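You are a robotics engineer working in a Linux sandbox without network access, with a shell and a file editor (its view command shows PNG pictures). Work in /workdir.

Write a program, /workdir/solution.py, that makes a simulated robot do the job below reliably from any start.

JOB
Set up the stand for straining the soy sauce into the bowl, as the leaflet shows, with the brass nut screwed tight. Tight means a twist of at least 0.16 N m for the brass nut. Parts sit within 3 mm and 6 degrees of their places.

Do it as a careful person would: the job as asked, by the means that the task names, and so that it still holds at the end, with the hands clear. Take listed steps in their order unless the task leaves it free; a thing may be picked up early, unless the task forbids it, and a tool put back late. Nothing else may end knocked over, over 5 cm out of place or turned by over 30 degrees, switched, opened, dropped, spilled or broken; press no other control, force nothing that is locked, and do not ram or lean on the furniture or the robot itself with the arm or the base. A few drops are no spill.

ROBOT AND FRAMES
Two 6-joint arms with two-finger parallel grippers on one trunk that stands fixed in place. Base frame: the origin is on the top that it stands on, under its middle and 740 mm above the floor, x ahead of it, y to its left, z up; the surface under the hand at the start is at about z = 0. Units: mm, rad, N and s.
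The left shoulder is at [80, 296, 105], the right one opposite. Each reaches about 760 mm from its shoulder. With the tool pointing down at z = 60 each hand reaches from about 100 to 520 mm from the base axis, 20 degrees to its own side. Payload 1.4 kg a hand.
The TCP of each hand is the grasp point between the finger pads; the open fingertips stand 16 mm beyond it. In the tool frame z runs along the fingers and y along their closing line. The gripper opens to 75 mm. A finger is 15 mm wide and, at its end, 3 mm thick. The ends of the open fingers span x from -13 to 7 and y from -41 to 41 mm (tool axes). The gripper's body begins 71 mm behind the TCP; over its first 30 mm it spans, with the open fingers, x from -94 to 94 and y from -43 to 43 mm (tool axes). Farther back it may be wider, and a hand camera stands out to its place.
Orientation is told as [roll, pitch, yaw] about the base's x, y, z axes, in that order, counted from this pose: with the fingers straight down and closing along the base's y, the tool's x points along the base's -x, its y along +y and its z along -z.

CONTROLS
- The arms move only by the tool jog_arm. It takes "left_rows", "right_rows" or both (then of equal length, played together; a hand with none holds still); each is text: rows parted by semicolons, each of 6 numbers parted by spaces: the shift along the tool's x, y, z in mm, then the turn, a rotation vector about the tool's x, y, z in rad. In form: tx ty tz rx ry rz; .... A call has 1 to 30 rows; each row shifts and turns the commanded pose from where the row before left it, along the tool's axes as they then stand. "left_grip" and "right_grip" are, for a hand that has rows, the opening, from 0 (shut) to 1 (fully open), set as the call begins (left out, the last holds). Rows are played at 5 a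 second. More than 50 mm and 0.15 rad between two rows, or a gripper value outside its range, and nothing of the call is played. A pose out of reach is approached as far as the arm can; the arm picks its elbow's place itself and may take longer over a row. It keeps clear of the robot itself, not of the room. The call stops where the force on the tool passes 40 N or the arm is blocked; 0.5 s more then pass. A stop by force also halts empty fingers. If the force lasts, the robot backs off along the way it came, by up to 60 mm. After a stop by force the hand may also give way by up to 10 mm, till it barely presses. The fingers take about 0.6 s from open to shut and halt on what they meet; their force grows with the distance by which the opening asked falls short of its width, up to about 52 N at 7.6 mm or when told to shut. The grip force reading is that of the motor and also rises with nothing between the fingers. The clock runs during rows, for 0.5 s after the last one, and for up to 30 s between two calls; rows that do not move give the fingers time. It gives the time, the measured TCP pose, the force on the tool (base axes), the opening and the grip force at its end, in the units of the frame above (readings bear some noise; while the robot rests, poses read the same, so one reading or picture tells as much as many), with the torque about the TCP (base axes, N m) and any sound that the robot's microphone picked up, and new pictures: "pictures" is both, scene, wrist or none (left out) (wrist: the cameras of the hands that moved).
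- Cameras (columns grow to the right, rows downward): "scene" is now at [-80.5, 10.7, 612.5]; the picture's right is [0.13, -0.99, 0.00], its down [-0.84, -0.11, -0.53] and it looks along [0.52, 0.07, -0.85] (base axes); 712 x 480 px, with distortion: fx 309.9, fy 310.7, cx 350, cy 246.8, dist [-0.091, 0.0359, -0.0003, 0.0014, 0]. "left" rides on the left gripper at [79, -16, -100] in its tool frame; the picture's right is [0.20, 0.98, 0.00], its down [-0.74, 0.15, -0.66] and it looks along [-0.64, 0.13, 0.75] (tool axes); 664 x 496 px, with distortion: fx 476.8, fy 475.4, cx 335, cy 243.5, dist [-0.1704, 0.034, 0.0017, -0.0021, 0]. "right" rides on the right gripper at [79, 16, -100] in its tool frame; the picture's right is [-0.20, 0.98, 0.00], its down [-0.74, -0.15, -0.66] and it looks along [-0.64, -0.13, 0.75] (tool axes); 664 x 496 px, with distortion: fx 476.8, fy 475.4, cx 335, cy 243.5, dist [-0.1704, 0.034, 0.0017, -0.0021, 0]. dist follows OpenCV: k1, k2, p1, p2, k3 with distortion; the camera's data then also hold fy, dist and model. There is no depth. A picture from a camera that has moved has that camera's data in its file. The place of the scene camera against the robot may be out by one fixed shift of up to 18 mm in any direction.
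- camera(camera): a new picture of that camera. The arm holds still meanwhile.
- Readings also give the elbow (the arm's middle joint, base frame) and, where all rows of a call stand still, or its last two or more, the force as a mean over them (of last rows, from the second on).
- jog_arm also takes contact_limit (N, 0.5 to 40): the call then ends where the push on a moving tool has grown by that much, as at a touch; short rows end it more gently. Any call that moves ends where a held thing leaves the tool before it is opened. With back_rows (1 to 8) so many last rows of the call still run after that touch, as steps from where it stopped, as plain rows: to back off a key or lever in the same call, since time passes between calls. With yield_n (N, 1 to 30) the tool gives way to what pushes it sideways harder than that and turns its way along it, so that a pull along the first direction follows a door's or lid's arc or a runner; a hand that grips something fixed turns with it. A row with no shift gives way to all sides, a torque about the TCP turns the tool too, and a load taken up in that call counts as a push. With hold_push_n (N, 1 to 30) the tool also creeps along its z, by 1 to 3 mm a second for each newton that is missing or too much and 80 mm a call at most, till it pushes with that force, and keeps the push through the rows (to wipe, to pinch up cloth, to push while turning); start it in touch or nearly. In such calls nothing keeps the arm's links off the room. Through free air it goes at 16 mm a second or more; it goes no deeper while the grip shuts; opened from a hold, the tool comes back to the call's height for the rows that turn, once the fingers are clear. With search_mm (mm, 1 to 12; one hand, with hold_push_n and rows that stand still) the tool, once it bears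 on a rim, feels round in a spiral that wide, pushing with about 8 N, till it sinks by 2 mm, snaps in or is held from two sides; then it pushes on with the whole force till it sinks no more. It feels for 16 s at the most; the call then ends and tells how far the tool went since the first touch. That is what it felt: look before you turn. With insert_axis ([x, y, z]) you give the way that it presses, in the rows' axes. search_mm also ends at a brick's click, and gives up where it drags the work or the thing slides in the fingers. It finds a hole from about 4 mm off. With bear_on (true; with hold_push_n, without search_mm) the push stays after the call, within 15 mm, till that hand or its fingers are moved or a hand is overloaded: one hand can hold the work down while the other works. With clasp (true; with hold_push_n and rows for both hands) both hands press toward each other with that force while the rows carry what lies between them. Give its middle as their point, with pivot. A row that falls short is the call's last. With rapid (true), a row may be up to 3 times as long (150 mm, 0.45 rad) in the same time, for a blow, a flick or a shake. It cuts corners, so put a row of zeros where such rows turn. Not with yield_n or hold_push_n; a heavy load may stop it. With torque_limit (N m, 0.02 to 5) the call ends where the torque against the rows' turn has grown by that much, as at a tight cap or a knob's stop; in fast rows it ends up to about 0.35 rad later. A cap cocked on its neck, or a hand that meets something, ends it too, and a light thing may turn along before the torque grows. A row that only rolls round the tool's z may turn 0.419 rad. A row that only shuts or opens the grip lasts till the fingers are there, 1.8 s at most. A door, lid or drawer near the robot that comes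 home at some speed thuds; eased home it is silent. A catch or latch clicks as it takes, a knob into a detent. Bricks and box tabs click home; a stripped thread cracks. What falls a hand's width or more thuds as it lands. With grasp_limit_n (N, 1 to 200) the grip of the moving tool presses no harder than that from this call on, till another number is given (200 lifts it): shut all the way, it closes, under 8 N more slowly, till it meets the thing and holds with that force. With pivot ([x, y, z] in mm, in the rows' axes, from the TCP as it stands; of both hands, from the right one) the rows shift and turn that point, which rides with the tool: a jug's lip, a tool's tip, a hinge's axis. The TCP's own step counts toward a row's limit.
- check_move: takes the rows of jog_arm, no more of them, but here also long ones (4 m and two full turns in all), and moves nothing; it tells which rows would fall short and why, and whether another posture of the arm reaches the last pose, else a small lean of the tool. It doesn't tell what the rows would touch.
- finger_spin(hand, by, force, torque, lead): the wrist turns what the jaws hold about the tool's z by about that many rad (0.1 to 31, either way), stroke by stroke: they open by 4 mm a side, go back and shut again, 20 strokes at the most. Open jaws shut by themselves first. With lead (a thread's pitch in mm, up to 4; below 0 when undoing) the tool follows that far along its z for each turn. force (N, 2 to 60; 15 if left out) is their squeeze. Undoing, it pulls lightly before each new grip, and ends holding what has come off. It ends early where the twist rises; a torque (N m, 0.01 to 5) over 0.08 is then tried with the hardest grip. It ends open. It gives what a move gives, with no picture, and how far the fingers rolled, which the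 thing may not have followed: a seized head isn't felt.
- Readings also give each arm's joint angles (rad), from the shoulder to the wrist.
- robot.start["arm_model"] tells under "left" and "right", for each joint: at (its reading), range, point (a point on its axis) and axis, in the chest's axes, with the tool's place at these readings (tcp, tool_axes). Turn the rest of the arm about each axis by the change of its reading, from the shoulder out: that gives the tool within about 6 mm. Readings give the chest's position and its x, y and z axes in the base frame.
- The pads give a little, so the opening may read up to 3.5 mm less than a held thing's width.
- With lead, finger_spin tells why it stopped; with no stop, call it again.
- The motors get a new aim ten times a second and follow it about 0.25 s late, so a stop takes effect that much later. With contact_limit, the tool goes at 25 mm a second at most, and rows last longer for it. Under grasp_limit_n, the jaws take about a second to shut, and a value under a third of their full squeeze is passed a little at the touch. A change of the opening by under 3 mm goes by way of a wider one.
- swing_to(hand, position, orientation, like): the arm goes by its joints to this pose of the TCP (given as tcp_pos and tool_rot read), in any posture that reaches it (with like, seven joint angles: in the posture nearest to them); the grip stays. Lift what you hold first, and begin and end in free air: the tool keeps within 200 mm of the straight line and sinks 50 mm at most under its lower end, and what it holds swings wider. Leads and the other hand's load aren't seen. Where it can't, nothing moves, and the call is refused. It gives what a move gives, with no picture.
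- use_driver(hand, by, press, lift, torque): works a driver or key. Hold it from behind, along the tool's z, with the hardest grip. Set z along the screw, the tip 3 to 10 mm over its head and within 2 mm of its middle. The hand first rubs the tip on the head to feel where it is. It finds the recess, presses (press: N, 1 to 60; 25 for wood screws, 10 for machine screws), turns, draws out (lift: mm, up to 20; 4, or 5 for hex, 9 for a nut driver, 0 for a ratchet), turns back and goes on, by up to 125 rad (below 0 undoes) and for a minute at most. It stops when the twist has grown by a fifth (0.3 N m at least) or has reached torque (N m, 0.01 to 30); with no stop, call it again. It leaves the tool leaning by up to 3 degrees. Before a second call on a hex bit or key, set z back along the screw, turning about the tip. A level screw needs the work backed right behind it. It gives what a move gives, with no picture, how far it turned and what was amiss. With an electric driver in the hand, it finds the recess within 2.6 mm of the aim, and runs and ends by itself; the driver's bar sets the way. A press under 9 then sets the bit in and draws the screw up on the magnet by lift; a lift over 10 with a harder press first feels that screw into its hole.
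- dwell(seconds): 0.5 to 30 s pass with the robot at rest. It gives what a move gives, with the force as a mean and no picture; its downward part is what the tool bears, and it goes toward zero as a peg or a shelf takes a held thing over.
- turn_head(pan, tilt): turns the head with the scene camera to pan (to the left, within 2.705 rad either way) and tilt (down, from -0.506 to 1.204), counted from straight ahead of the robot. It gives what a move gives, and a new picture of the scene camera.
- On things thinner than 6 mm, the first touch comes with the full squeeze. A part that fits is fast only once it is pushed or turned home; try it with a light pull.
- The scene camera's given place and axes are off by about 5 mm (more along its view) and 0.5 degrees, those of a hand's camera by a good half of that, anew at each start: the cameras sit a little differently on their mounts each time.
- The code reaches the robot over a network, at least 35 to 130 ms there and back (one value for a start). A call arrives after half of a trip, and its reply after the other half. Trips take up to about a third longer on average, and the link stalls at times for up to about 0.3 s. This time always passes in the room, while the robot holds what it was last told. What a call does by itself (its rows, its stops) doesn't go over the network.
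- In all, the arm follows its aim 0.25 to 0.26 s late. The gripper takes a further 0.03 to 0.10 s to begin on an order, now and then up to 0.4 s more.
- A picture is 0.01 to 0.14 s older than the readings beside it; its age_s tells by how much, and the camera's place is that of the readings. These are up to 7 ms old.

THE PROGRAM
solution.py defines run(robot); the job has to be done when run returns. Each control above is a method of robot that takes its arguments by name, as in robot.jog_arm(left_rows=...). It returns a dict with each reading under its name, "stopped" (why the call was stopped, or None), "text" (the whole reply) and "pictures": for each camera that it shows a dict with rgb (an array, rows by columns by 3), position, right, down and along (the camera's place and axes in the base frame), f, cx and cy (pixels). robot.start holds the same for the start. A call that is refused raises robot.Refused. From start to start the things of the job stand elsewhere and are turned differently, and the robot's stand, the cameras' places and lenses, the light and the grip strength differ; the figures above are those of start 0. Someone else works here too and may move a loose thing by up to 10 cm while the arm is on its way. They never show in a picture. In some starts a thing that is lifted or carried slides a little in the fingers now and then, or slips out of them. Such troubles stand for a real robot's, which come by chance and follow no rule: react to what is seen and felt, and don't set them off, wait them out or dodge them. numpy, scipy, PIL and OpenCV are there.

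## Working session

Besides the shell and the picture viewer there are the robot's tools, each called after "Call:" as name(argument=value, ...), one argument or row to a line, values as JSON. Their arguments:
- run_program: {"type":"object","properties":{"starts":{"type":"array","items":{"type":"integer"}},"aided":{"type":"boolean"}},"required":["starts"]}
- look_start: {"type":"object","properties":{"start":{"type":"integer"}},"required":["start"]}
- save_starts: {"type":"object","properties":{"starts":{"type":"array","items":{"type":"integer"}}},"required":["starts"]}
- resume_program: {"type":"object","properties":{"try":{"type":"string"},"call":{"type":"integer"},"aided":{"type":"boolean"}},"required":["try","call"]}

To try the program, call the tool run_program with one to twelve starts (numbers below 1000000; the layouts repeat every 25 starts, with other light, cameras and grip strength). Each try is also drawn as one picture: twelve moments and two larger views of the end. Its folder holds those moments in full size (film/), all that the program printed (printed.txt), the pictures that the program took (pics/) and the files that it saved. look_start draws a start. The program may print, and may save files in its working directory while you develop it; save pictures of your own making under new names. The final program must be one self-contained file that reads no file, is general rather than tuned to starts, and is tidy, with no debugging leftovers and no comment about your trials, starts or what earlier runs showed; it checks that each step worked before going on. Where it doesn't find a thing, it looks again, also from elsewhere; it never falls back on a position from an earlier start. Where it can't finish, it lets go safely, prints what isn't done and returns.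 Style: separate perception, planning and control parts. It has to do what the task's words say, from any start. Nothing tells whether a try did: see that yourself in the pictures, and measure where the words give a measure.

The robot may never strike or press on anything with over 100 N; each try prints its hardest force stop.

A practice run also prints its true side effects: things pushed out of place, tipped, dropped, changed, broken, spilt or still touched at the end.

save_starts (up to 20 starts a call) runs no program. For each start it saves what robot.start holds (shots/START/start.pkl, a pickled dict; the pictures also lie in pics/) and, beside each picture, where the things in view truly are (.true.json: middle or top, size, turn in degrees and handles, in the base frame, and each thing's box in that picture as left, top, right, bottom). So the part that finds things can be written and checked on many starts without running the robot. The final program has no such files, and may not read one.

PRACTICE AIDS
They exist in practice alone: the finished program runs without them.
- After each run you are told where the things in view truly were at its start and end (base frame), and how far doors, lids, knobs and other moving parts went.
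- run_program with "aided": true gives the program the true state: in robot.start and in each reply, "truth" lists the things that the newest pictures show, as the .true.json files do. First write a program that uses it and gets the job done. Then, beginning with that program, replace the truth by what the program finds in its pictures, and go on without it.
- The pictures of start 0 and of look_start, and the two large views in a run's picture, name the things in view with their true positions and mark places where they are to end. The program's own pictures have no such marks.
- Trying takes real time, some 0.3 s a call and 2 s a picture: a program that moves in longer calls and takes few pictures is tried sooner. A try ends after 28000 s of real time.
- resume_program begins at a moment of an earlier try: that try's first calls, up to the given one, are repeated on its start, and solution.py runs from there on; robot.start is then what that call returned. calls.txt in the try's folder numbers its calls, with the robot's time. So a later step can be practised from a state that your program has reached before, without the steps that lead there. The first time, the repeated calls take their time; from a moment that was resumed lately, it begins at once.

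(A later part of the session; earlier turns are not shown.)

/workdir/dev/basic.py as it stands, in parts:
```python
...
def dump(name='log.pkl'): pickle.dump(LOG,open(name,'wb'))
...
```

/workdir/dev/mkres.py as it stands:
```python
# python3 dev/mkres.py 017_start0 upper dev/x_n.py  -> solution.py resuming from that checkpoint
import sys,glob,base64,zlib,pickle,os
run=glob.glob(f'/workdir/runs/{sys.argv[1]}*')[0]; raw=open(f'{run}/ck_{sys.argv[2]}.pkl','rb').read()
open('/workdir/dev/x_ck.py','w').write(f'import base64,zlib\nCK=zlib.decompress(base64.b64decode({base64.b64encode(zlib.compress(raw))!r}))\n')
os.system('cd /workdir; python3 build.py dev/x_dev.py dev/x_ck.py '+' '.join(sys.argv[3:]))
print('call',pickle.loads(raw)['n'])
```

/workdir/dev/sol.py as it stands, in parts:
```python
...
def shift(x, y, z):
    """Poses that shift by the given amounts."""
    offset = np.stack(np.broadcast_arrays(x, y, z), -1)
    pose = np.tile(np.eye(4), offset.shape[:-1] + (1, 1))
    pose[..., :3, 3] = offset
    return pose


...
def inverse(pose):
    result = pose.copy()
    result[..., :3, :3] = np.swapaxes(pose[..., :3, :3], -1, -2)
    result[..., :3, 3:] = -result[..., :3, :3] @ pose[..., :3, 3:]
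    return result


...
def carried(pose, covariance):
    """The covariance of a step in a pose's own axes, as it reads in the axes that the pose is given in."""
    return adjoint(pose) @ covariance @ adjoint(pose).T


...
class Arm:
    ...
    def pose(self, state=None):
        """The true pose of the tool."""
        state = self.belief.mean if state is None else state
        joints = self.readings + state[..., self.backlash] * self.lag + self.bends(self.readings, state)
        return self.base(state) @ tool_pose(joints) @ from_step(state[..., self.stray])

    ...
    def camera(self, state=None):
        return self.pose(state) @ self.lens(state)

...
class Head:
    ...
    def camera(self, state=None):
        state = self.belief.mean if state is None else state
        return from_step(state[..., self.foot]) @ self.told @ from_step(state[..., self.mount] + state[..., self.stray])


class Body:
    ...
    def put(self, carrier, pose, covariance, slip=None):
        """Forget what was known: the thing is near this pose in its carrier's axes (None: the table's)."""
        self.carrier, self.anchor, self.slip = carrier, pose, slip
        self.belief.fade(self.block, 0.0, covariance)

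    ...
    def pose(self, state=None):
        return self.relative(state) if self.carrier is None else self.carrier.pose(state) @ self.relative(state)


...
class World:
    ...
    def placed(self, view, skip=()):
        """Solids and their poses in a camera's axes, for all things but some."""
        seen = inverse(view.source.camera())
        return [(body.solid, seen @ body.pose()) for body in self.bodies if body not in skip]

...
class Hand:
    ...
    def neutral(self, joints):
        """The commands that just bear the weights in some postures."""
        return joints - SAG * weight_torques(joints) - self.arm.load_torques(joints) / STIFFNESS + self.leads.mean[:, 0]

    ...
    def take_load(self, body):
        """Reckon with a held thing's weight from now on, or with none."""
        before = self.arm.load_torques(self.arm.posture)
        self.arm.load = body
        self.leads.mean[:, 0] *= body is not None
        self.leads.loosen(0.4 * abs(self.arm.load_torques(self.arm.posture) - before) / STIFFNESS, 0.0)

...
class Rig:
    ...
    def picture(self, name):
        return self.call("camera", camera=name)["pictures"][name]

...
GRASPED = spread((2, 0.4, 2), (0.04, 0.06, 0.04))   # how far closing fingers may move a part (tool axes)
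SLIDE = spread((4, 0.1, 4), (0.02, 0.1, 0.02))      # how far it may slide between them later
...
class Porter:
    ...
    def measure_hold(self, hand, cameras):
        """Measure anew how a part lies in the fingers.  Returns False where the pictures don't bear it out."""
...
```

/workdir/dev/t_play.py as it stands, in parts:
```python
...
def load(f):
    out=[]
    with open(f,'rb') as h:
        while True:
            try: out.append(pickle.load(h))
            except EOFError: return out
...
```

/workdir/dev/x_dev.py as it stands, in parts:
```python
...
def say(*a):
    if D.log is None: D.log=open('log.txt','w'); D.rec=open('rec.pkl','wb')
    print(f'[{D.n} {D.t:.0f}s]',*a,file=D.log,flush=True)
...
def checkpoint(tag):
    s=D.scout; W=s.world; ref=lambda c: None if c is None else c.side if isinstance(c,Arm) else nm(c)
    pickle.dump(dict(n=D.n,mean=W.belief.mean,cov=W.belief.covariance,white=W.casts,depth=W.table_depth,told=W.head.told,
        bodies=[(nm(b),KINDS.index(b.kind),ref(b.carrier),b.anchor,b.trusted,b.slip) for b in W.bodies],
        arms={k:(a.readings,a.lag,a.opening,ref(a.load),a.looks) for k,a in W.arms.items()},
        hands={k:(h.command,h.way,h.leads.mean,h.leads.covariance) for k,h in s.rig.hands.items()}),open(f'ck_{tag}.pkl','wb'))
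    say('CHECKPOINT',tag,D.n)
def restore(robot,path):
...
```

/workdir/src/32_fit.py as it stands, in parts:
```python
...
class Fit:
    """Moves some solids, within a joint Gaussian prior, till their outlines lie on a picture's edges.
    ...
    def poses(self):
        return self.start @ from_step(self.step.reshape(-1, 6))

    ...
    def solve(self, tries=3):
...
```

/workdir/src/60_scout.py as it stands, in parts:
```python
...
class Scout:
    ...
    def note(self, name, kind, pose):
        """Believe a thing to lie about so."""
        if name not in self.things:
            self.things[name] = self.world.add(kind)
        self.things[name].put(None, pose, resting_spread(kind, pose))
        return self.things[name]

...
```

Call:
run_program(
  starts=[616],
)

```text
start 616: the program ran to its end; ended at 1183 s after 638 calls; force stops 0; side effects: none; picture: runs/035_start616/film.png
truly, at the start (base frame, mm): catch bowl middle [354.0, -318.0, 29.0], turned 116.0 degrees; square post middle [400.0, 185.0, 113.0], turned -90.0 degrees; ring arm middle [313.0, 355.0, 30.0], turned -90.0 degrees; steel funnel middle [415.0, -170.0, 47.0], turned 17.0 degrees; gauze disc middle [297.0, -109.0, 24.0], turned 163.0 degrees; red spacer middle [190.0, 226.0, 18.0], turned 139.0 degrees; ring arm middle [313.0, 265.0, 30.0], turned -90.0 degrees; strainer cup middle [125.0, -106.0, 22.0], turned 139.0 degrees; seed basket middle [221.0, -230.0, 25.0], turned -19.0 degrees; brass nut middle [274.0, 146.0, 17.0], turned -43.0 degrees; green board middle [315.0, 270.0, 17.0], turned -90.0 degrees; blue board middle [315.0, -230.0, 16.0], turned -90.0 degrees; blue straining cloth middle [541.0, 282.0, 15.0]; teal t-shirt middle [387.0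, -485.0, 41.0]; straining stand leaflet middle [570.0, -154.0, 133.0], turned -89.0 degrees; washing tub middle [395.0, -490.0, 35.0], turned 0.0 degrees
truly, at the end (base frame, mm): catch bowl middle [276.0, 19.0, 41.0], turned -171.0 degrees; square post middle [379.0, 20.0, 125.0], turned -90.0 degrees; ring arm middle [317.0, 20.0, 127.0], turned -90.0 degrees; steel funnel middle [276.0, 20.0, 89.0], turned 43.0 degrees; gauze disc middle [275.0, 21.0, 129.0], turned 175.0 degrees; red spacer middle [379.0, 20.0, 160.0], turned 0.0 degrees; ring arm middle [316.0, 20.0, 191.0], turned -90.0 degrees; strainer cup middle [273.0, -8.0, 170.0], turned -90.0 degrees; seed basket middle [272.0, 20.0, 194.0], turned -36.0 degrees; brass nut middle [378.0, 20.0, 223.0], turned -26.0 degrees
end 638 calls 1183s real 2318s
```

```bash
cd /workdir; cp dev/final_034.py solution.py; cat runs/035_start616/printed.txt; awk '/===== post/,/DONE post/' runs/035_start616/log.txt | cut -c1-260 | head -80
```

```text
end 638 calls 1183s real 2318s
[76 151s] ===== post
[77 157s] travel right 2 [0.0, -0.6, 1.45, 0.7, 0.0, 0.0] short [12.  -2.4 -0.1 -5.1  9.8 -4.2]
[78 158s] opening left 32.0 -> 31.8 0.1
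[79 162s] travel left 2 [-0.59, -0.44, 2.12, 0.57, 0.43, -0.4] short [-2.9  1.9 -4.  -2.3 12.9  3.9]
[80 162s]   reg (80, 'left') [ 0.   0.8  0.1 -1.6 -1.  -2.2] 0.2s post:0.81 
[81 164s] glide left [ 25.    1.  -18.1] err [-0.4 -0.4  3.2 -2.1 -4.8 -1.6] F [-1.6, -2.1, 3.1] 31.8
[81 164s] trim 0 err [-0.4 -0.4  3.2] [-2.1 -4.8 -1.6] bias [-1.1  3.7  1.  -4.1  4.4 -0.4] f [0.84, 0.92, 0.89, 0.75, 1.15, 1.04]
[82 164s]   reg (82, 'left') [-0.8 -0.1  0.7 -0.8 -0.6 -2.1] 0.2s post:0.92 
[83 166s] glide left [ 14.3   1.3 -16.7] err [-0.7  0.3  0.   1.2 -3.1 -2. ] F [-0.8, -0.8, 3.0] 31.8
[83 166s] trim 0 err [-0.7  0.3  0. ] [ 1.2 -3.1 -2. ] bias [-0.7  5.3 -0.4 -2.9  4.1 -1.3] f [0.85, 0.93, 0.86, 0.74, 1.15, 1.03]
[84 166s]   reg (84, 'left') [-0.1  0.2  0.  -0.3 -0.2 -0.1] 0.2s post:0.92 
[84 166s] trim 0 err [-0.7  0.2  0.3] [ 1.2 -3.5 -2.5] bias [-0.7  5.3 -0.4 -2.9  4.1 -1.3] f [0.85, 0.93, 0.86, 0.74, 1.15, 1.03]
[85 168s] opening left 0.0 -> 13.7 25.0
[86 170s] glide left [ 0.  0. 40.] err [ 0.6  0.8 -2.   1.7  1.6 -1.3] F [-3.6, 1.7, -4.9] 13.7
[87 170s]   reg (87, 'left') [-0. -0. -0.  0.  0.  0.] 0.2s post:0.87  held [-0.9  0.2  0.   0.5  7.5 -3.2]
[87 170s] hold post True tcp [ -4.   -0.2 129.6] z [0.75, -0.0, -0.66] | off [ 20.5 166.6  26. ] [13.4 -1.4] yaw -8
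[88 174s] travel left 3 [-0.99, 0.11, 1.5, 0.82, 0.7, -0.77] short [-4.6 -1.3  1.1 -2.5  4.7 -0.3]
[89 174s]   reg (89, 'left') [ 0.  0.  0.  0. -0. -0.] 0.2s post:0.83  held [-0.9  0.2 -0.1 -0.3  5.9 -2.5]
[89 174s] hold post True tcp [ -3.8  -0.2 129.5] z [0.75, -0.0, -0.66] | off [-0.2  1.5 52.2] [ 3.7 -2.5] yaw 2
[90 175s] opening right 75.0 -> 74.8 0.0
[91 180s] travel right 2 [0.14, -0.28, 2.22, 0.74, 0.98, 0.65] short [-7.5 -4.2  5.7 -8.1  2.4  3. ]
[91 180s] aim right [372.1  19.9  58.7] dir [0.68, 0.46, -0.57] range 351
[92 180s]   reg (92, 'right') [ 0.3  0.7  0.2 -1.  -2.1  3. ] 0.3s base:0.79 green b:0.78 post:0.84 bowl:0.89 gauze d:0.86  held [-0.7  0.2 -0.3 -0.1 -2.6 -1.3]
[92 180s] hold post True tcp [ -3.6  -0.2 129.5] z [0.74, -0.0, -0.67] | off [ 1.9  0.5 52.8] [-10.8   0.3] yaw 4
[93 185s] travel right 2 [-0.03, 0.33, 1.77, 1.08, 1.28, 1.67] short [-6.3  0.   5.9  0.5 -2.9  4.6]
[93 185s] aim right [372.1  19.9  58.7] dir [-0.23, 0.56, -0.8] range 351
[94 185s]   reg (94, 'right') [ 0.6  0.4 -0.2  2.9 -1.4 -0.5] 0.4s base:0.69 green b:0.83 blue bo:0.93 post:0.85 bowl:0.89 spacer:0.75 gauze d:0.80 nut:0.75 lower a:0.89 upper a:0.90 funnel:0.79  held [-0.4  0.1 -1.4 -0.8 -3.5 -1. ]
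[94 185s] hold post True tcp [ -2.5  -0.1 129.1] z [0.74, -0.0, -0.67] | off [ 0.9 -1.  53.9] [-12.9   0.9] yaw 4
[94 185s] LINEUP (0, 0)
[95 188s] swoop err [-0.2 -0.8 -0.7] [ 5.  -6.   0.9] bias [ 1.9  2.3 -3.   2.6  0.2  1.3] f [0.85, 0.96, 0.89, 0.8, 1.15, 1.01]
[96 188s]   reg (96, 'left') [-0.   0.  -0.1  0.  -0.  -0.1] 0.2s post:0.79  held [-0.4  0.1 -1.3 -0.8 -3.5 -0.5]
[97 188s]   reg (97, 'right') [ 0.1  0.1  0.1 -0.3  1.3 -0.6] 0.3s base:0.72 green b:0.84 blue bo:0.96 post:0.79 bowl:0.88 spacer:0.73 gauze d:0.82 nut:0.80 lower a:0.89 upper a:0.91 funnel:0.77  held [-0.5  0.1 -0.9 -1.2 -5.  -0.7]
[97 188s] hold post True tcp [ -3.   -0.1 129.3] z [0.74, -0.0, -0.67] | off [ 1.1 -0.3 46.8] [-8.4 -5. ] yaw 1
[98 191s] swoop err [ 0.6  0.5 -1. ] [ 0.9 -1.8 -0. ] bias [ 1.4  3.2 -6.5  6.6 -0.4  0. ] f [0.86, 0.95, 0.87, 0.78, 1.15, 1.01]
[99 191s]   reg (99, 'left') [-0.  -0.  -0.  -0.1 -0.  -0. ] 0.2s post:0.86  held [-0.6  0.1 -0.9 -1.2 -3.7 -0.6]
[100 191s]   reg (100, 'right') [ 0.1 -0.   0.   0.1  0.2 -0.2] 0.3s base:0.72 green b:0.84 blue bo:0.96 post:0.77 bowl:0.89 spacer:0.75 gauze d:0.81 nut:0.78 lower a:0.88 upper a:0.89 funnel:0.82  held [-0.5  0.1 -1.  -1.3 -2.5 -0.8]
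[100 191s] hold post True tcp [ -2.9  -0.1 129.3] z [0.74, -0.0, -0.67] | off [-0.2  0.3 41.9] [ 0.7 -0.9] yaw -0
[101 195s] swoop err [0.6 0.4 3.3] [-6.5 -1.5  6.2] bias [ 1.4  3.2 -6.5  6.6 -0.4  0. ] f [0.86, 0.95, 0.87, 0.78, 1.15, 1.01]
[102 195s]   reg (102, 'left') [ 0.  0. -0. -0.  0.  0.] 0.2s post:0.86  held [-0.5  0.1 -1.  -1.1 -2.7 -0.8]
[103 195s]   reg (103, 'right') [ 0.   0.   0.  -0.1 -0.1 -0. ] 0.3s base:0.70 green b:0.82 blue bo:0.99 post:0.77 bowl:0.88 spacer:0.79 gauze d:0.83 nut:0.73 upper a:0.89 funnel:0.83  held [-0.5  0.1 -1.2 -1.  -2.2 -1. ]
[103 195s] hold post True tcp [ -2.8  -0.1 129.2] z [0.74, -0.0, -0.67] | off [ 0.2  0.2 35.4] [-1.3  7.1] yaw 6
[104 198s] glide left [ -0.   -1.1 -36.4] err [-0.5  0.3  1.7  2.8  0.5 -4.1] F [-0.2, -0.1, 3.5] 13.7
[105 198s]   reg (105, 'left') [-0.  -0.  -0.  -0.4 -0.  -0. ] 0.2s post:0.84  held [-0.5  0.1 -1.1 -0.5  1.9 -0.8]
[106 198s]   reg (106, 'right') [-0.1  0.  -0.  -0.2 -0.2  0. ] 0.3s base:0.71 green b:0.78 blue bo:1.00 post:0.65 bowl:0.88 spacer:0.79 gauze d:0.81 nut:0.80 upper a:0.80 funnel:0.84  held [-0.5  0.1 -0.8 -0.7 -0.8 -0.7]
[106 198s] hold post True tcp [ -3.1  -0.1 129.4] z [0.74, -0.0, -0.67] | off [-0.   0.3 -0. ] [ 1.2 -3. ] yaw -4
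[108 200s] opening left 32.0 -> 32.0 0.0
[109 202s] glide left [-37.3  -0.1  33.3] err [-0.8 -0.1 -0.4 -2.6 -2.4 -1.7] F [1.5, 1.8, -3.1] 32.0
[110 202s]   reg (110, 'left') [ 0.1 -0.  -0.   0.2 -0.   0.3] 0.2s post:0.84 
[111 202s]   reg (111, 'right') [-0.1 -0.   0.   0.2 -0.5 -0.1] 0.3s base:0.70 green b:0.78 blue bo:1.00 post:0.70 bowl:0.86 spacer:0.78 gauze d:0.82 nut:0.76 lower a:0.88 upper a:0.85 funnel:0.88 
[111 202s] seat post True [ 0.4 -0.7  0.7 -1.9 -0.3 47.3]
[111 202s]   reg (111, 'right') [ 0.  0.  0.  0. -0.  0.] 0.0s post:0.77 
[111 202s] DONE post real 336s
```

```bash
cd /workdir; ls runs/035_start616/pics | grep png | sed -n 38,52p; python3 - <<'E'
from PIL import Image
import json
fs=['034_start616/pics/105_left','034_start616/pics/109_left','035_start616/pics/105_left','035_start616/pics/109_left']
W=Image.new('RGB',(2*664,2*496))
for i,f in enumerate(fs):
    try:
        W.paste(Image.open(f'runs/{f}.png'),((i%2)*664,(i//2)*496)); d=json.load(open(f'runs/{f}.json')); print(f,d['position'],d['along'])
    except Exception as e: print(e)
W.save('view/m616.png')
E
cat src/36_world.py
```

```text
096_left.png
101_left.png
103_left.png
106_left.png
109_left.png
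111_left.png
115_right.png
118_right.png
120_left.png
121_right.png
123_left.png
124_right.png
127_left.png
128_right.png
130_left.png
034_start616/pics/105_left [260.4, 157.6, 160.7] [0.9874, 0.1269, 0.0946]
034_start616/pics/109_left [265.3, 157.1, 201.2] [0.9867, 0.1246, 0.1043]
[Errno 2] No such file or directory: 'runs/035_start616/pics/105_left.png'
035_start616/pics/109_left [261.3, 158.4, 197.9] [0.9878, 0.126, 0.0925]
SEEN = 0.45     # the share of a thing's outline that must lie on edges for a picture to bear it out
BELIED = 0.38   # the share under which a close picture shows that it is not there
PLAIN_HANDLE = 0.13   # how far a handle must stand out in a picture to count as seen


class World:
    """All that is believed, and the ways in which pictures change it."""

    def __init__(self):
        self.belief = Filter()
        self.arms = {side: Arm(self.belief, side) for side in SIDES}
        self.head = Head(self.belief)
        self.bodies = []
        self.casts = {}           # each camera's colour cast, as each of its pictures had it
        self.table_depth = None   # how far inside the table's edge each spot of the grid lies

    def add(self, kind):
        self.bodies.append(Body(self.belief, kind))
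        return self.bodies[-1]

    def view(self, name, picture):
        """A picture with the robot's own parts masked out."""
        view = View(picture)
        view.source = self.arms.get(name, self.head)
        self.recall(view)
        for arm in self.arms.values():
            view.covered |= arm_mask(view, arm)
        self.casts.setdefault(name, []).append(view.daylight())
        view.white = np.median(self.casts[name], 0)
        return view

    def align_fingers(self, arm, picture):
        """Learn how a hand's camera sits from a picture of its empty fingers against a plain background."""
        def poses_of(state):
            return inverse(arm.lens(state))[..., None, :, :]

        view, solid = View(picture), finger_solid(arm.opening)
        view.covered[rack_row(view, arm):] = True
        poses, slopes = self.belief.linearise(poses_of)
        noise = spread(0.15, 0.002)
        fit = Fit(view, [solid], poses, slopes @ self.belief.covariance @ slopes.T + noise).solve()
        if fit.support[0] > 0.4:
            self.belief.absorb(poses_of, noise, fit)
        return fit.support[0]

    def top_at(self, spots):
        """The height of the table, board or base at each spot."""
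        heights = np.zeros(len(spots))
        for body in self.bodies:
            if body.solid in FLAT_SOLIDS:
                slab = body.solid.pieces[0]
                inside = slab.distance(apply(inverse(body.pose()), np.c_[spots, np.full(len(spots), 4.0)])) < 0
                heights[inside] = slab.vertices[:, 2].max()
        return heights

    def ground(self, body):
        """Take in that a loose part touches the top under it, unless it plainly lies on something else."""
        pose, vertices = body.pose(), body.solid.vertices
        points = apply(pose, vertices)
        gaps = points[:, 2] - np.min([self.top_at(points[:, :2] + aside) for aside in 3 * SQUARE[:, :2, 0]], 0)
        if -8 < gaps.min() < 4.5:
            slopes = np.r_[pose[2, :3], np.cross(vertices[gaps.argmin()], pose[2, :3])]
            self.belief.constrain(body.block, slopes, -gaps.min(), 0.6)

    def is_open(self, spots, skip=()):
        """Which spots are in front of the leaflet and not taken by the robot or by a known thing."""
        free = norm(spots) > 65
        for foot in ARM_FEET.values():
            free &= (abs(spots - foot[:2, 3]) > FOOT.pieces[0].vertices.max(0)[:2]).any(1)
        for body in self.bodies:
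            if body in skip or body.solid in FLAT_SOLIDS or body.carrier is not None:
                continue
            if body.kind is LEAFLET:
                x, y, _ = apply(inverse(body.pose()), np.c_[spots, np.zeros(len(spots))]).T
                free &= (x < body.solid.low[0]) | ((abs(y) > body.solid.high[1]) & (x < 0))
            else:
                hull = ConvexHull(apply(body.pose(), body.solid.vertices)[:, :2]).equations
                free &= (spots @ hull[:, :2].T + hull[:, 2]).max(1) > (-12 if body.kind in (RING_ARM, POST) else 5)
        return free

    def recall(self, view):
        """Turn the believed scene camera to where it was for a picture."""
        if view.source is self.head:
            self.head.note(view.told_pose)

    def placed(self, view, skip=()):
        """Solids and their poses in a camera's axes, for all things but some."""
        seen = inverse(view.source.camera())
        return [(body.solid, seen @ body.pose()) for body in self.bodies if body not in skip]

    def in_view(self, view, body):
        points = apply(inverse(view.source.camera()) @ body.pose(), body.solid.cloud)
        return view.shows(points).sum() >= 5

    def register(self, view, bodies):
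        """Fit things to a picture and learn from those that it bears out.  Returns each one's support."""
        self.recall(view)
        bodies = [body for body in bodies if self.in_view(view, body)]
        verdict = {}
        while bodies:
            def poses_of(state):
                return inverse(view.source.camera(state))[..., None, :, :] @ np.stack([b.pose(state) for b in bodies], -3)

            poses, slopes = self.belief.linearise(poses_of)
            noise = block_diag(*[fit_noise(view, body.solid, pose) for body, pose in zip(bodies, poses)])
            steady = slopes @ self.belief.covariance @ slopes.T + noise
            slips = {body: slopes[:, body.block] @ body.slip @ slopes[:, body.block].T
                     for body in self.bodies if body.slip is not None}
            fit = Fit(view, [body.solid for body in bodies], poses, steady + sum(slips.values()),
                      self.placed(view, bodies)).solve()
            verdict.update({body: support for body, support, count in zip(bodies, fit.support, fit.counts) if count >= 25})
            good = (fit.support >= SEEN) & (fit.counts >= 10)
            if good.all():
                for body in slipped(fit, steady, slips):
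                    body.loosen()
                self.belief.absorb(poses_of, noise, fit)
                view.source.looks += 1
                for body in bodies:
                    if body.is_loose:
                        self.ground(body)
                break
            bodies = list(itertools.compress(bodies, good))
        return verdict

    def relocate(self, view, body, candidates, covariance, least=0.6):
        """Seek a carried thing near some poses in its carrier's axes.  Returns whether it was found."""
        carrier = inverse(view.source.camera()) @ body.carrier.pose()
        fits = [Fit(view, [body.solid], pose[None], covariance, self.placed(view, [body])).solve(tries=1)
                for pose in carrier @ candidates]
        best = max(fits, key=lambda fit: fit.support[0] * fit.counts[0] / (fit.counts[0] + 20))
        if best.support[0] < least or best.counts[0] < 25:
            return False
        body.put(body.carrier, inverse(carrier) @ best.poses[0], covariance, body.slip)
        return self.register(view, [body]).get(body, 0.0) >= SEEN

    def orient(self, view, body):
        """Turn a round thing to where a picture shows its handle, if it has one.  Returns whether its heading is sure."""
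        if body.kind.handle is None:
            return True
        turns = circle(120)
        poses = inverse(view.source.camera()) @ body.pose() @ turns
        others = self.placed(view, [each for each in self.bodies if each is body or not each.trusted])
        others = [other for other in others if other[0] not in FLAT_SOLIDS] + [(Solid(body.solid.pieces[0]), poses[0])]
        marks = np.array([handle_mark(view, body.kind.handle, pose, others) for pose in poses])
        unturned = turns[:, 0, 0] > 0.99
        best = (marks + 0.04 * unturned).argmax()
        if marks[best] > PLAIN_HANDLE and not unturned[best]:
            body.put(body.carrier, body.relative() @ turns[best], spread(2, 0.06), body.slip)
            self.register(view, [body])
        return marks[best] > PLAIN_HANDLE


def slipped(fit, prior, slips):
    """The things that have slipped: those whose slips, added to a prior, explain a fit better."""
    slips = dict(slips)
    while slips:
        body = max(slips, key=lambda each: fit.evidence(prior + slips[each]))
        if fit.evidence(prior + slips[body]) < fit.evidence(prior) + 1:
            return
        prior = prior + slips.pop(body)
        yield body


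def handle_mark(view, handle, pose, others):
    """How far a handle stands out in a picture; one that is mostly hidden counts for little."""
    pixels, normals, _ = view.contour(pose, *visible_outline(view, handle, pose, others, 3.0)[:2])
    return view.standout(pixels, normals).sum() / (len(pixels) + 60)


def arm_mask(view, arm):
    """The pixels where an arm shows; what it holds in front of itself is left free."""
    seen = inverse(view.source.camera())
    near, far = np.zeros((2, *view.covered.shape), np.uint8)
    if arm is view.source:
        near[rack_row(view, arm):] = 1
    else:
        centres, radii = arm_spheres(arm.side, arm.links(arm.posture), arm.opening)
        reach = norm((seen @ arm.pose())[:3, 3])
        for centre, radius in zip(apply(seen, centres[radii > 5]), radii[radii > 5]):
            if centre[2] > radius and norm(centre[:2]) < 1.6 * centre[2]:
                pixel, size = view.project(centre).astype(int).tolist(), int(radius / centre[2] * view.focal[0]) + 2
                cv2.circle(far if norm(centre) > reach else near, pixel, size, 1, -1)
        if arm.load:
            far[view.silhouette(arm.load.solid, seen @ arm.load.pose(), 10)] = 0
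    return (near + far > 0) | view.silhouette(finger_solid(arm.opening), seen @ arm.pose(), 3)


def rack_row(view, arm):
    """The row of a hand's picture below which its own gripper's body may show."""
    return int(view.project(apply(inverse(arm.lens()), np.array([(7.0, 0, -62)])))[0, 1]) - 25


def fit_noise(view, solid, pose):
    """What a fitted pose is off by however many edges bear it out: blur and the model's own errors."""
    middle = apply(pose, solid.middle[None])[0]
    across = 0.08 + 0.12 * norm(middle) / view.focal[0]
    ray = pose[:3, :3].T @ unit(middle)
    noise = spread(across, across / solid.radius)
    noise[:3, :3] += np.outer(ray, ray) * (across * norm(middle) / solid.radius) ** 2
    return carried(shift(*solid.middle), noise)
```

View /workdir/view/m616.png

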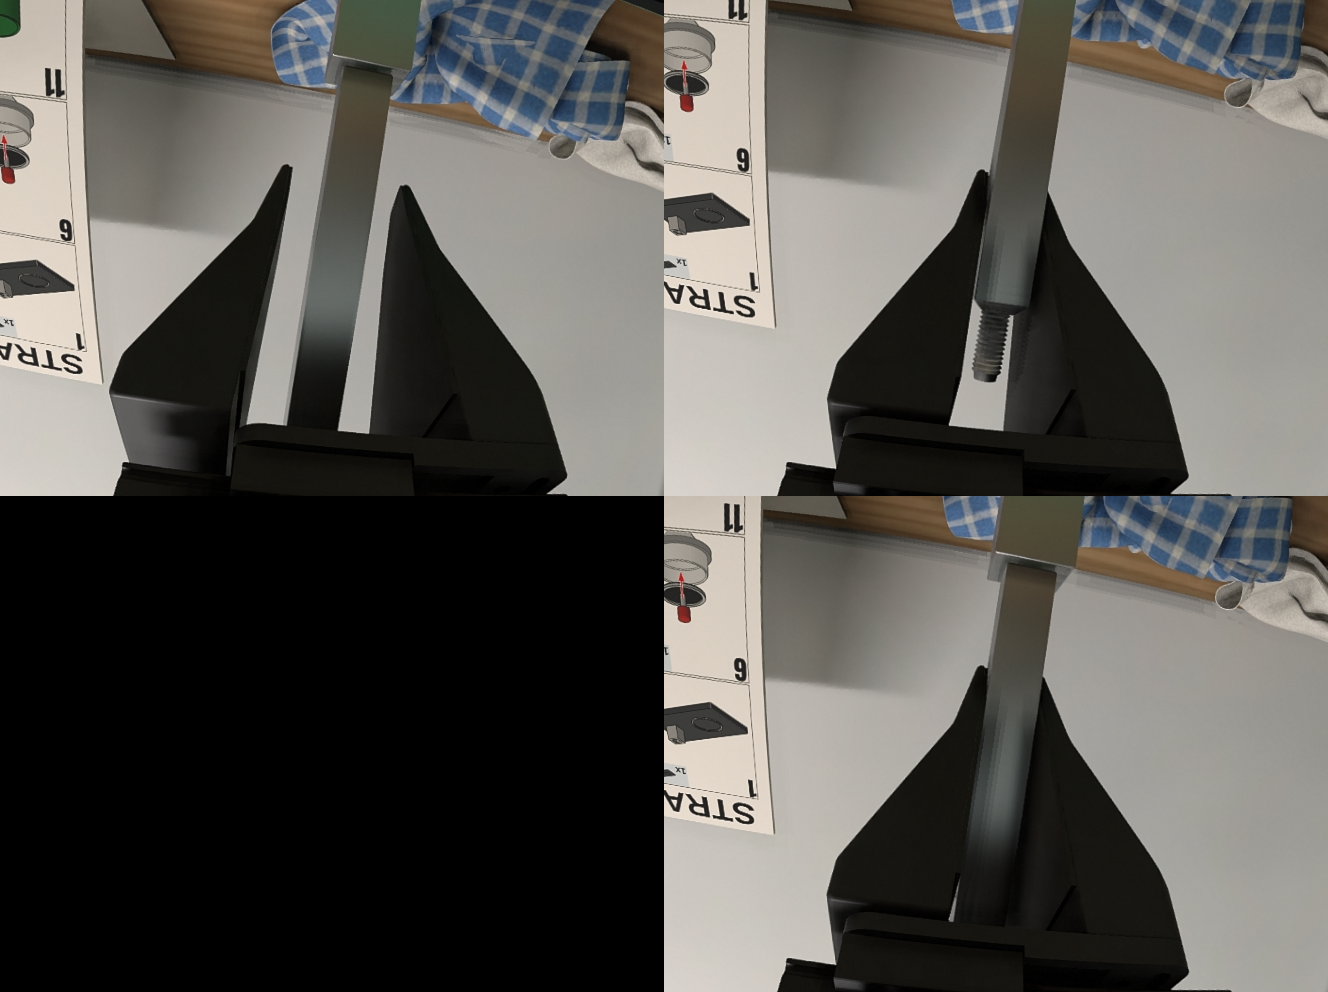

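```bash
cd /workdir; cp -r src /tmp/src_034; cat > dev/x_s.py <<'E'
def RUN(robot):
    A=restore(robot,CK)
    for h in A.rig.hands.values(): h.note(A.rig.reply); h.command=h.neutral(h.arm.readings); h.way=np.zeros(6)
    hand=A.rig.hands['left']; post=A.things['post']
    relative=inverse(shift(0,0,-40.5)@hand.arm.pose())@post.pose()
    g=inverse(relative); say('tcp',g[:3,3],g[:3,2])
    relative=shift(0,-relative[1,3]-(relative[1,2]*g[2,3]),0)@relative
    post.put(hand.arm,relative,carried(inverse(relative),GRASPED),carried(inverse(relative),SLIDE)); hand.take_load(post)
    checkpoint('held')
    pic=A.rig.picture('left'); pickle.dump(dict(pic=pic,reply={k:v for k,v in A.rig.reply.items() if k!='pictures'}),open('pic.pkl','wb'))
    view=A.world.view('left',pic)
    carrier=inverse(view.source.camera())@hand.arm.pose()
    for d in range(0,60,5):
        f=Fit(view,[post.solid],(carrier@relative@shift(0,0,-d))[None],post.slip+carried(inverse(relative),GRASPED),A.world.placed(view,[post])).solve(tries=1)
        say(d,f.support[0],f.counts[0],inverse(inverse(carrier)@f.poses[0])[:3,3])
    A.porter.measure_hold(hand,['left'])
E
python3 dev/mkres.py 035_start616 bowl dev/x_s.py; cat src/32_fit.py; cat src/60_scout.py | head -80
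```

```text
call 76
# =============================================================================
# Perception: fitting outlines to a picture
# =============================================================================

def visible_outline(view, solid, pose, others, spacing):
    """The contour points of a solid that neither it nor any other (solid, pose) hides."""
    outline = solid.outline(pose, spacing / view.focal[0])
    seen = apply(pose, outline[0])
    keep = view.shows(seen)
    for blocker, place in [(solid, pose), *others]:
        keep[keep] = ~blocker.hides(place, seen[keep])
    return [column[keep] for column in outline]


class Fit:
    """Moves some solids, within a joint Gaussian prior, till their outlines lie on a picture's edges.

    Poses are in the camera's axes.  The result is `step` (six numbers a solid, in its own axes),
    the `information` that the picture holds on it, and each solid's `support`.
    """

    def __init__(self, view, solids, poses, prior, others=()):
        self.view, self.solids, self.start, self.prior, self.others = view, solids, poses, prior, list(others)
        self.step = np.zeros(len(prior))
        self.information = np.zeros_like(prior)
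        self.support = np.zeros(len(solids))
        self.trace()

    @property
    def poses(self):
        return self.start @ from_step(self.step.reshape(-1, 6))

    @property
    def pull(self):
        """The slope of the picture's log likelihood at the starting poses."""
        return np.linalg.solve(self.prior, self.step) + self.information @ self.step

    def evidence(self, prior):
        """The log likelihood of the picture under another prior."""
        blend = np.eye(len(prior)) + self.information @ prior
        return 0.5 * (self.pull @ prior @ np.linalg.solve(blend, self.pull) - np.linalg.slogdet(blend)[1])

    def trace(self):
        """Pick the contour points that can be seen from the present poses."""
        placed = list(zip(self.solids, self.poses))
        self.outlines = []
        for index, (solid, pose) in enumerate(placed):
            size = solid.radius * self.view.focal[0] / norm(apply(pose, solid.middle[None])[0])
            rest = placed[:index] + placed[index + 1:] + self.others
            self.outlines.append(visible_outline(self.view, solid, pose, rest, np.clip(size / 12, 2.5, 8)))
        self.counts = np.array([len(outline[0]) for outline in self.outlines])
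        self.owners = np.repeat(np.arange(len(placed)), self.counts)

    def contours(self):
        parts = [self.view.contour(pose, *outline[:2]) for pose, outline in zip(self.poses, self.outlines)]
        pixels, normals, own_motion = (np.concatenate(column) for column in zip(*parts))
        motion = np.zeros((len(pixels), 2, len(self.solids), 6))
        motion[np.arange(len(pixels)), :, self.owners] = own_motion
        return pixels, normals, motion.reshape(len(pixels), 2, -1)

    def search(self):
        """Likely steps, found by random draws that close in on the best ones."""
        pixels, normals, motion = (array[::1 + len(self.owners) // 260] for array in self.contours())
        values, vectors = np.linalg.eigh(self.prior)
        root = vectors * np.sqrt(np.maximum(values, 0))
        _, sizes, modes = np.linalg.svd((motion @ root).reshape(-1, len(root)), full_matrices=False)
        sizes = sizes[:10] / np.sqrt(len(pixels))
        basis = root @ modes[:10].T
        if sizes[0] < 1.5:
            return [self.step]
        moves = np.moveaxis(motion @ basis, (0, 1, 2), (2, 0, 1)).astype(np.float32)
        maps, bins, (width, height) = self.view.edge_maps.ravel(), direction_bins(normals), self.view.size

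        def scores(draws):
            draws = draws.astype(np.float32)
            columns = np.clip(draws @ moves[0] + np.float32(pixels[:, 0] + 0.5), 0, width - 1).astype(np.int32)
            rows = np.clip(draws @ moves[1] + np.float32(pixels[:, 1] + 0.5), 0, height - 1).astype(np.int32)
            return maps[(rows * width + columns) * 8 + bins].sum(1) - 0.25 * (draws ** 2).sum(1)

        random = np.random.default_rng(0)
        batches = int(np.clip(np.prod(1 + sizes[:3]) / 100, 1, 10))
        draws = random.normal(size=(batches, 2000, len(sizes))) * 1.2
        marks = np.concatenate([scores(batch) for batch in draws])
        leaders = np.vstack([np.zeros(len(sizes)), draws.reshape(-1, len(sizes))[np.argsort(-marks)[:23]]])
        for reach in (4, 3, 2.5, 2, 1.5, 1):
            jitter = random.normal(size=(len(leaders), 100, len(sizes))) * np.minimum(reach / sizes / 2, 0.8)
            jitter[:, 0] = 0
            draws = leaders[:, None] + jitter
            marks = scores(draws.reshape(-1, len(sizes))).reshape(len(leaders), -1)
            leaders = draws[np.arange(len(leaders)), marks.argmax(1)]
        chosen = []
        for leader in leaders[np.argsort(-marks.max(1))[:8]]:
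            if len(chosen) < 3 and all(norm((leader - other) * sizes) > 3 for other in chosen):
                chosen.append(leader)
        return [basis @ leader for leader in chosen]

    def settle(self, widths):
        """Soft matching of contour points to nearby edges, with a shrinking capture width (pixels).

        Each solid may seem a little fatter or thinner than it is, so that thin things tell little of their distance.
        """
        if len(self.owners) < 8:
            return -np.inf
        size, stiffness = len(self.step), np.linalg.inv(self.prior)
        outward = np.vstack([outline[2] for outline in self.outlines])
        ranges = np.array([norm(apply(pose, solid.middle[None])[0]) for solid, pose in zip(self.solids, self.start)])
        firmness = np.diag(np.hypot(0.08, 0.2 * ranges / self.view.focal[0]) ** -2)
        for width in widths:
            pixels, normals, motion = self.contours()
            slopes = (motion * normals[..., None]).sum(1)
            swelling = (slopes.reshape(len(slopes), -1, 6)[..., :3] * outward[:, None]).sum(2)
            slopes = np.c_[slopes, swelling]
            offsets, strengths = self.view.edges(pixels, normals, int(2.5 * width + 2))
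            change = np.zeros(slopes.shape[1])
            for _ in range(3):
                likeness = strengths * np.exp(-0.5 * ((offsets - (slopes @ change)[:, None]) / width) ** 2)
                shares = likeness / (likeness.sum(1, keepdims=True) + 0.15)
                normal = slopes.T @ (slopes * shares.sum(1)[:, None]) / (1.5 * width) ** 2
                pull = slopes.T @ (shares * offsets).sum(1) / (1.5 * width) ** 2
                pull[:size] -= stiffness @ self.step
                change = np.linalg.solve(normal + block_diag(stiffness, firmness), pull)
            self.step = self.step + change[:size]
        shared = normal[:size, size:]
        self.information = normal[:size, :size] - shared @ np.linalg.solve(normal[size:, size:] + firmness, shared.T)
        hits = np.minimum(2 * likeness.max(1), 1)
        self.support = np.bincount(self.owners, hits, len(self.solids)) / np.maximum(self.counts, 1)
        return hits.sum() - 0.5 * self.step @ stiffness @ self.step

    def solve(self, tries=3):
        if len(self.owners) < 8:
            return self
        starts = self.search()[:tries]
        if len(starts) > 1:
            results = []
            for self.step in starts:
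                results.append((self.settle((2.0, 1.3, 0.9)), self.step))
            starts = [max(results, key=lambda result: result[0])[1]]
        self.step = starts[0]
        self.trace()
        self.settle((2.0, 1.4, 1.0))
        self.trace()
        self.settle((0.8, 0.6))
        return self
# =============================================================================
# The job: looking
# =============================================================================

SURVEY_PANS = (-0.6, 0.0, 0.6)
SEARCH_ORDER = ("bowl", "spacer", "gauze disc", "nut", "basket", "lower arm", "upper arm", "cup", "funnel")
PART_KINDS = {step.part: step.kind for step in STEPS}
LIKELY, SURE = 0.55, 0.76   # scores of a sighting that is worth a closer look, and of one that needs none


class Scout:
    """Moves the cameras about to find things and to make sure of them."""

    def __init__(self, rig):
        self.rig, self.world = rig, rig.world
        self.things = {}

    def look(self, name):
        """Take a picture and fit all trusted things to it.  Returns it, and how well it bears each one out."""
        view = self.world.view(name, self.rig.picture(name))
        verdict = self.world.register(view, [body for body in self.world.bodies if body.trusted])
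        for body, support in verdict.items():
            if support < 0.3 and body.is_loose and max(verdict.values()) > 0.6:
                body.trusted = False
        return view, verdict

    def aim(self, target, distance, elevation, unlike=(), hands=None, ahead=()):
        """Bring the camera of an empty hand to a clear view of a point.  Returns that hand, or None."""
        hands = hands or [hand for hand in self.rig.hands.values() if not hand.arm.load]
        for crowded in (True, False):
            choices = [(cost + index, hand, posture) for hand in hands for index, (cost, posture) in enumerate(
                viewpoints(Room(self.world, hand.arm, ahead=ahead), target, distance, elevation, unlike)[:3])]
            for _, hand, posture in sorted(choices, key=lambda choice: choice[0]):
                with suppress(Setback):
                    self.rig.go(hand, posture)
                    return hand
            if crowded:
                for hand in hands:
                    self.rig.park(hand)
        return None

    def scene_views(self, tilt):
        """Pictures of the whole table from the head, with the arms out of the way."""
        for hand in self.rig.hands.values():
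            self.rig.park(hand)
        return [self.world.view("scene", self.rig.call("turn_head", pan=pan, tilt=tilt)["pictures"]["scene"])
                for pan in SURVEY_PANS]

    def note(self, name, kind, pose):
        """Believe a thing to lie about so."""
        if name not in self.things:
            self.things[name] = self.world.add(kind)
        self.things[name].put(None, pose, resting_spread(kind, pose))
        return self.things[name]

    def lose(self, name):
        """Doubt where a part is; it may lie on the table under where it was."""
        kind = self.things[name].kind
        x, y, _ = kind.centre(self.things[name].pose())
        self.note(name, kind, shift(x, y, 0) @ kind.resting_poses[0][0]).trusted = False

    def survey(self):
        """Find everything roughly from the head, then make sure of it from near by."""
        for hand in self.rig.hands.values():
            for opening in (25.0, FULL_OPENING):
                hand.set_opening(opening)
                self.world.align_fingers(hand.arm, self.rig.picture(hand.side))
        views = self.survey_furniture()
        self.note("post", POST, self.things["green board"].pose() @ POST_HOLDER)
        for name in SEARCH_ORDER:
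            self.note(name, PART_KINDS[name], find(self.world, views, PART_KINDS[name]).pose)
        for hand in self.rig.hands.values():
            board = self.things["green board" if hand.side == "left" else "blue board"]
            for body, distance in ((self.things["base"], 430.0), (board, 340.0)):
                if self.aim(body.pose()[:3, 3], distance, 0.75, hands=[hand]):
                    self.look(hand.side)
            self.rig.park(hand)

    def survey_furniture(self):
        """Find the landmarks and the larger obstacles.  Returns the head's pictures."""
```

Call:
resume_program(
  try="034_start616",
  call=86,
)

```text
start 616: the program ran to its end; ended at 167 s after 2 calls; force stops 0; side effects: st post is still touched; picture: runs/036_start616/film.png
truly, at the start (base frame, mm): catch bowl middle [354.0, -318.0, 29.0], turned 116.0 degrees; square post middle [400.0, 185.0, 113.0], turned -90.0 degrees; ring arm middle [313.0, 355.0, 30.0], turned -90.0 degrees; steel funnel middle [415.0, -170.0, 47.0], turned 17.0 degrees; gauze disc middle [297.0, -109.0, 24.0], turned 163.0 degrees; red spacer middle [190.0, 226.0, 18.0], turned 139.0 degrees; ring arm middle [313.0, 265.0, 30.0], turned -90.0 degrees; strainer cup middle [125.0, -106.0, 22.0], turned 139.0 degrees; seed basket middle [221.0, -230.0, 25.0], turned -19.0 degrees; brass nut middle [274.0, 146.0, 17.0], turned -43.0 degrees; green board middle [315.0, 270.0, 17.0], turned -90.0 degrees; blue board middle [315.0, -230.0, 16.0], turned -90.0 degrees; blue straining cloth middle [541.0, 282.0, 15.0]; teal t-shirt middle [387.0, -485.0, 41.0]; straining stand leaflet middle [570.0, -154.0, 133.0], turned -89.0 degrees; washing tub middle [395.0,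 -490.0, 35.0], turned 0.0 degrees
truly, at the end (base frame, mm): catch bowl middle [276.0, 20.0, 41.0], turned -172.0 degrees; square post middle [398.0, 184.0, 115.0], turned -91.0 degrees; ring arm middle [313.0, 355.0, 30.0], turned -90.0 degrees; steel funnel middle [415.0, -170.0, 47.0], turned 17.0 degrees; gauze disc middle [297.0, -109.0, 24.0], turned 163.0 degrees; red spacer middle [190.0, 226.0, 18.0], turned 139.0 degrees; ring arm middle [313.0, 265.0, 30.0], turned -90.0 degrees; strainer cup middle [125.0, -106.0, 22.0], turned 139.0 degrees; seed basket middle [221.0, -230.0, 25.0], turned -19.0 degrees; brass nut middle [274.0, 146.0, 17.0], turned -43.0 degrees; green board middle [315.0, 270.0, 17.0], turned -90.0 degrees; blue straining cloth middle [541.0, 282.0, 15.0]; slate base middle [310.0, 20.0, 30.0], turned -90.0 degrees; white muslin middle [581.0, 477.0, 17.0]; straining stand leaflet middle [570.0, -154.0, 133.0], turned -89.0 degrees
end 78 calls 0s real 230s
```

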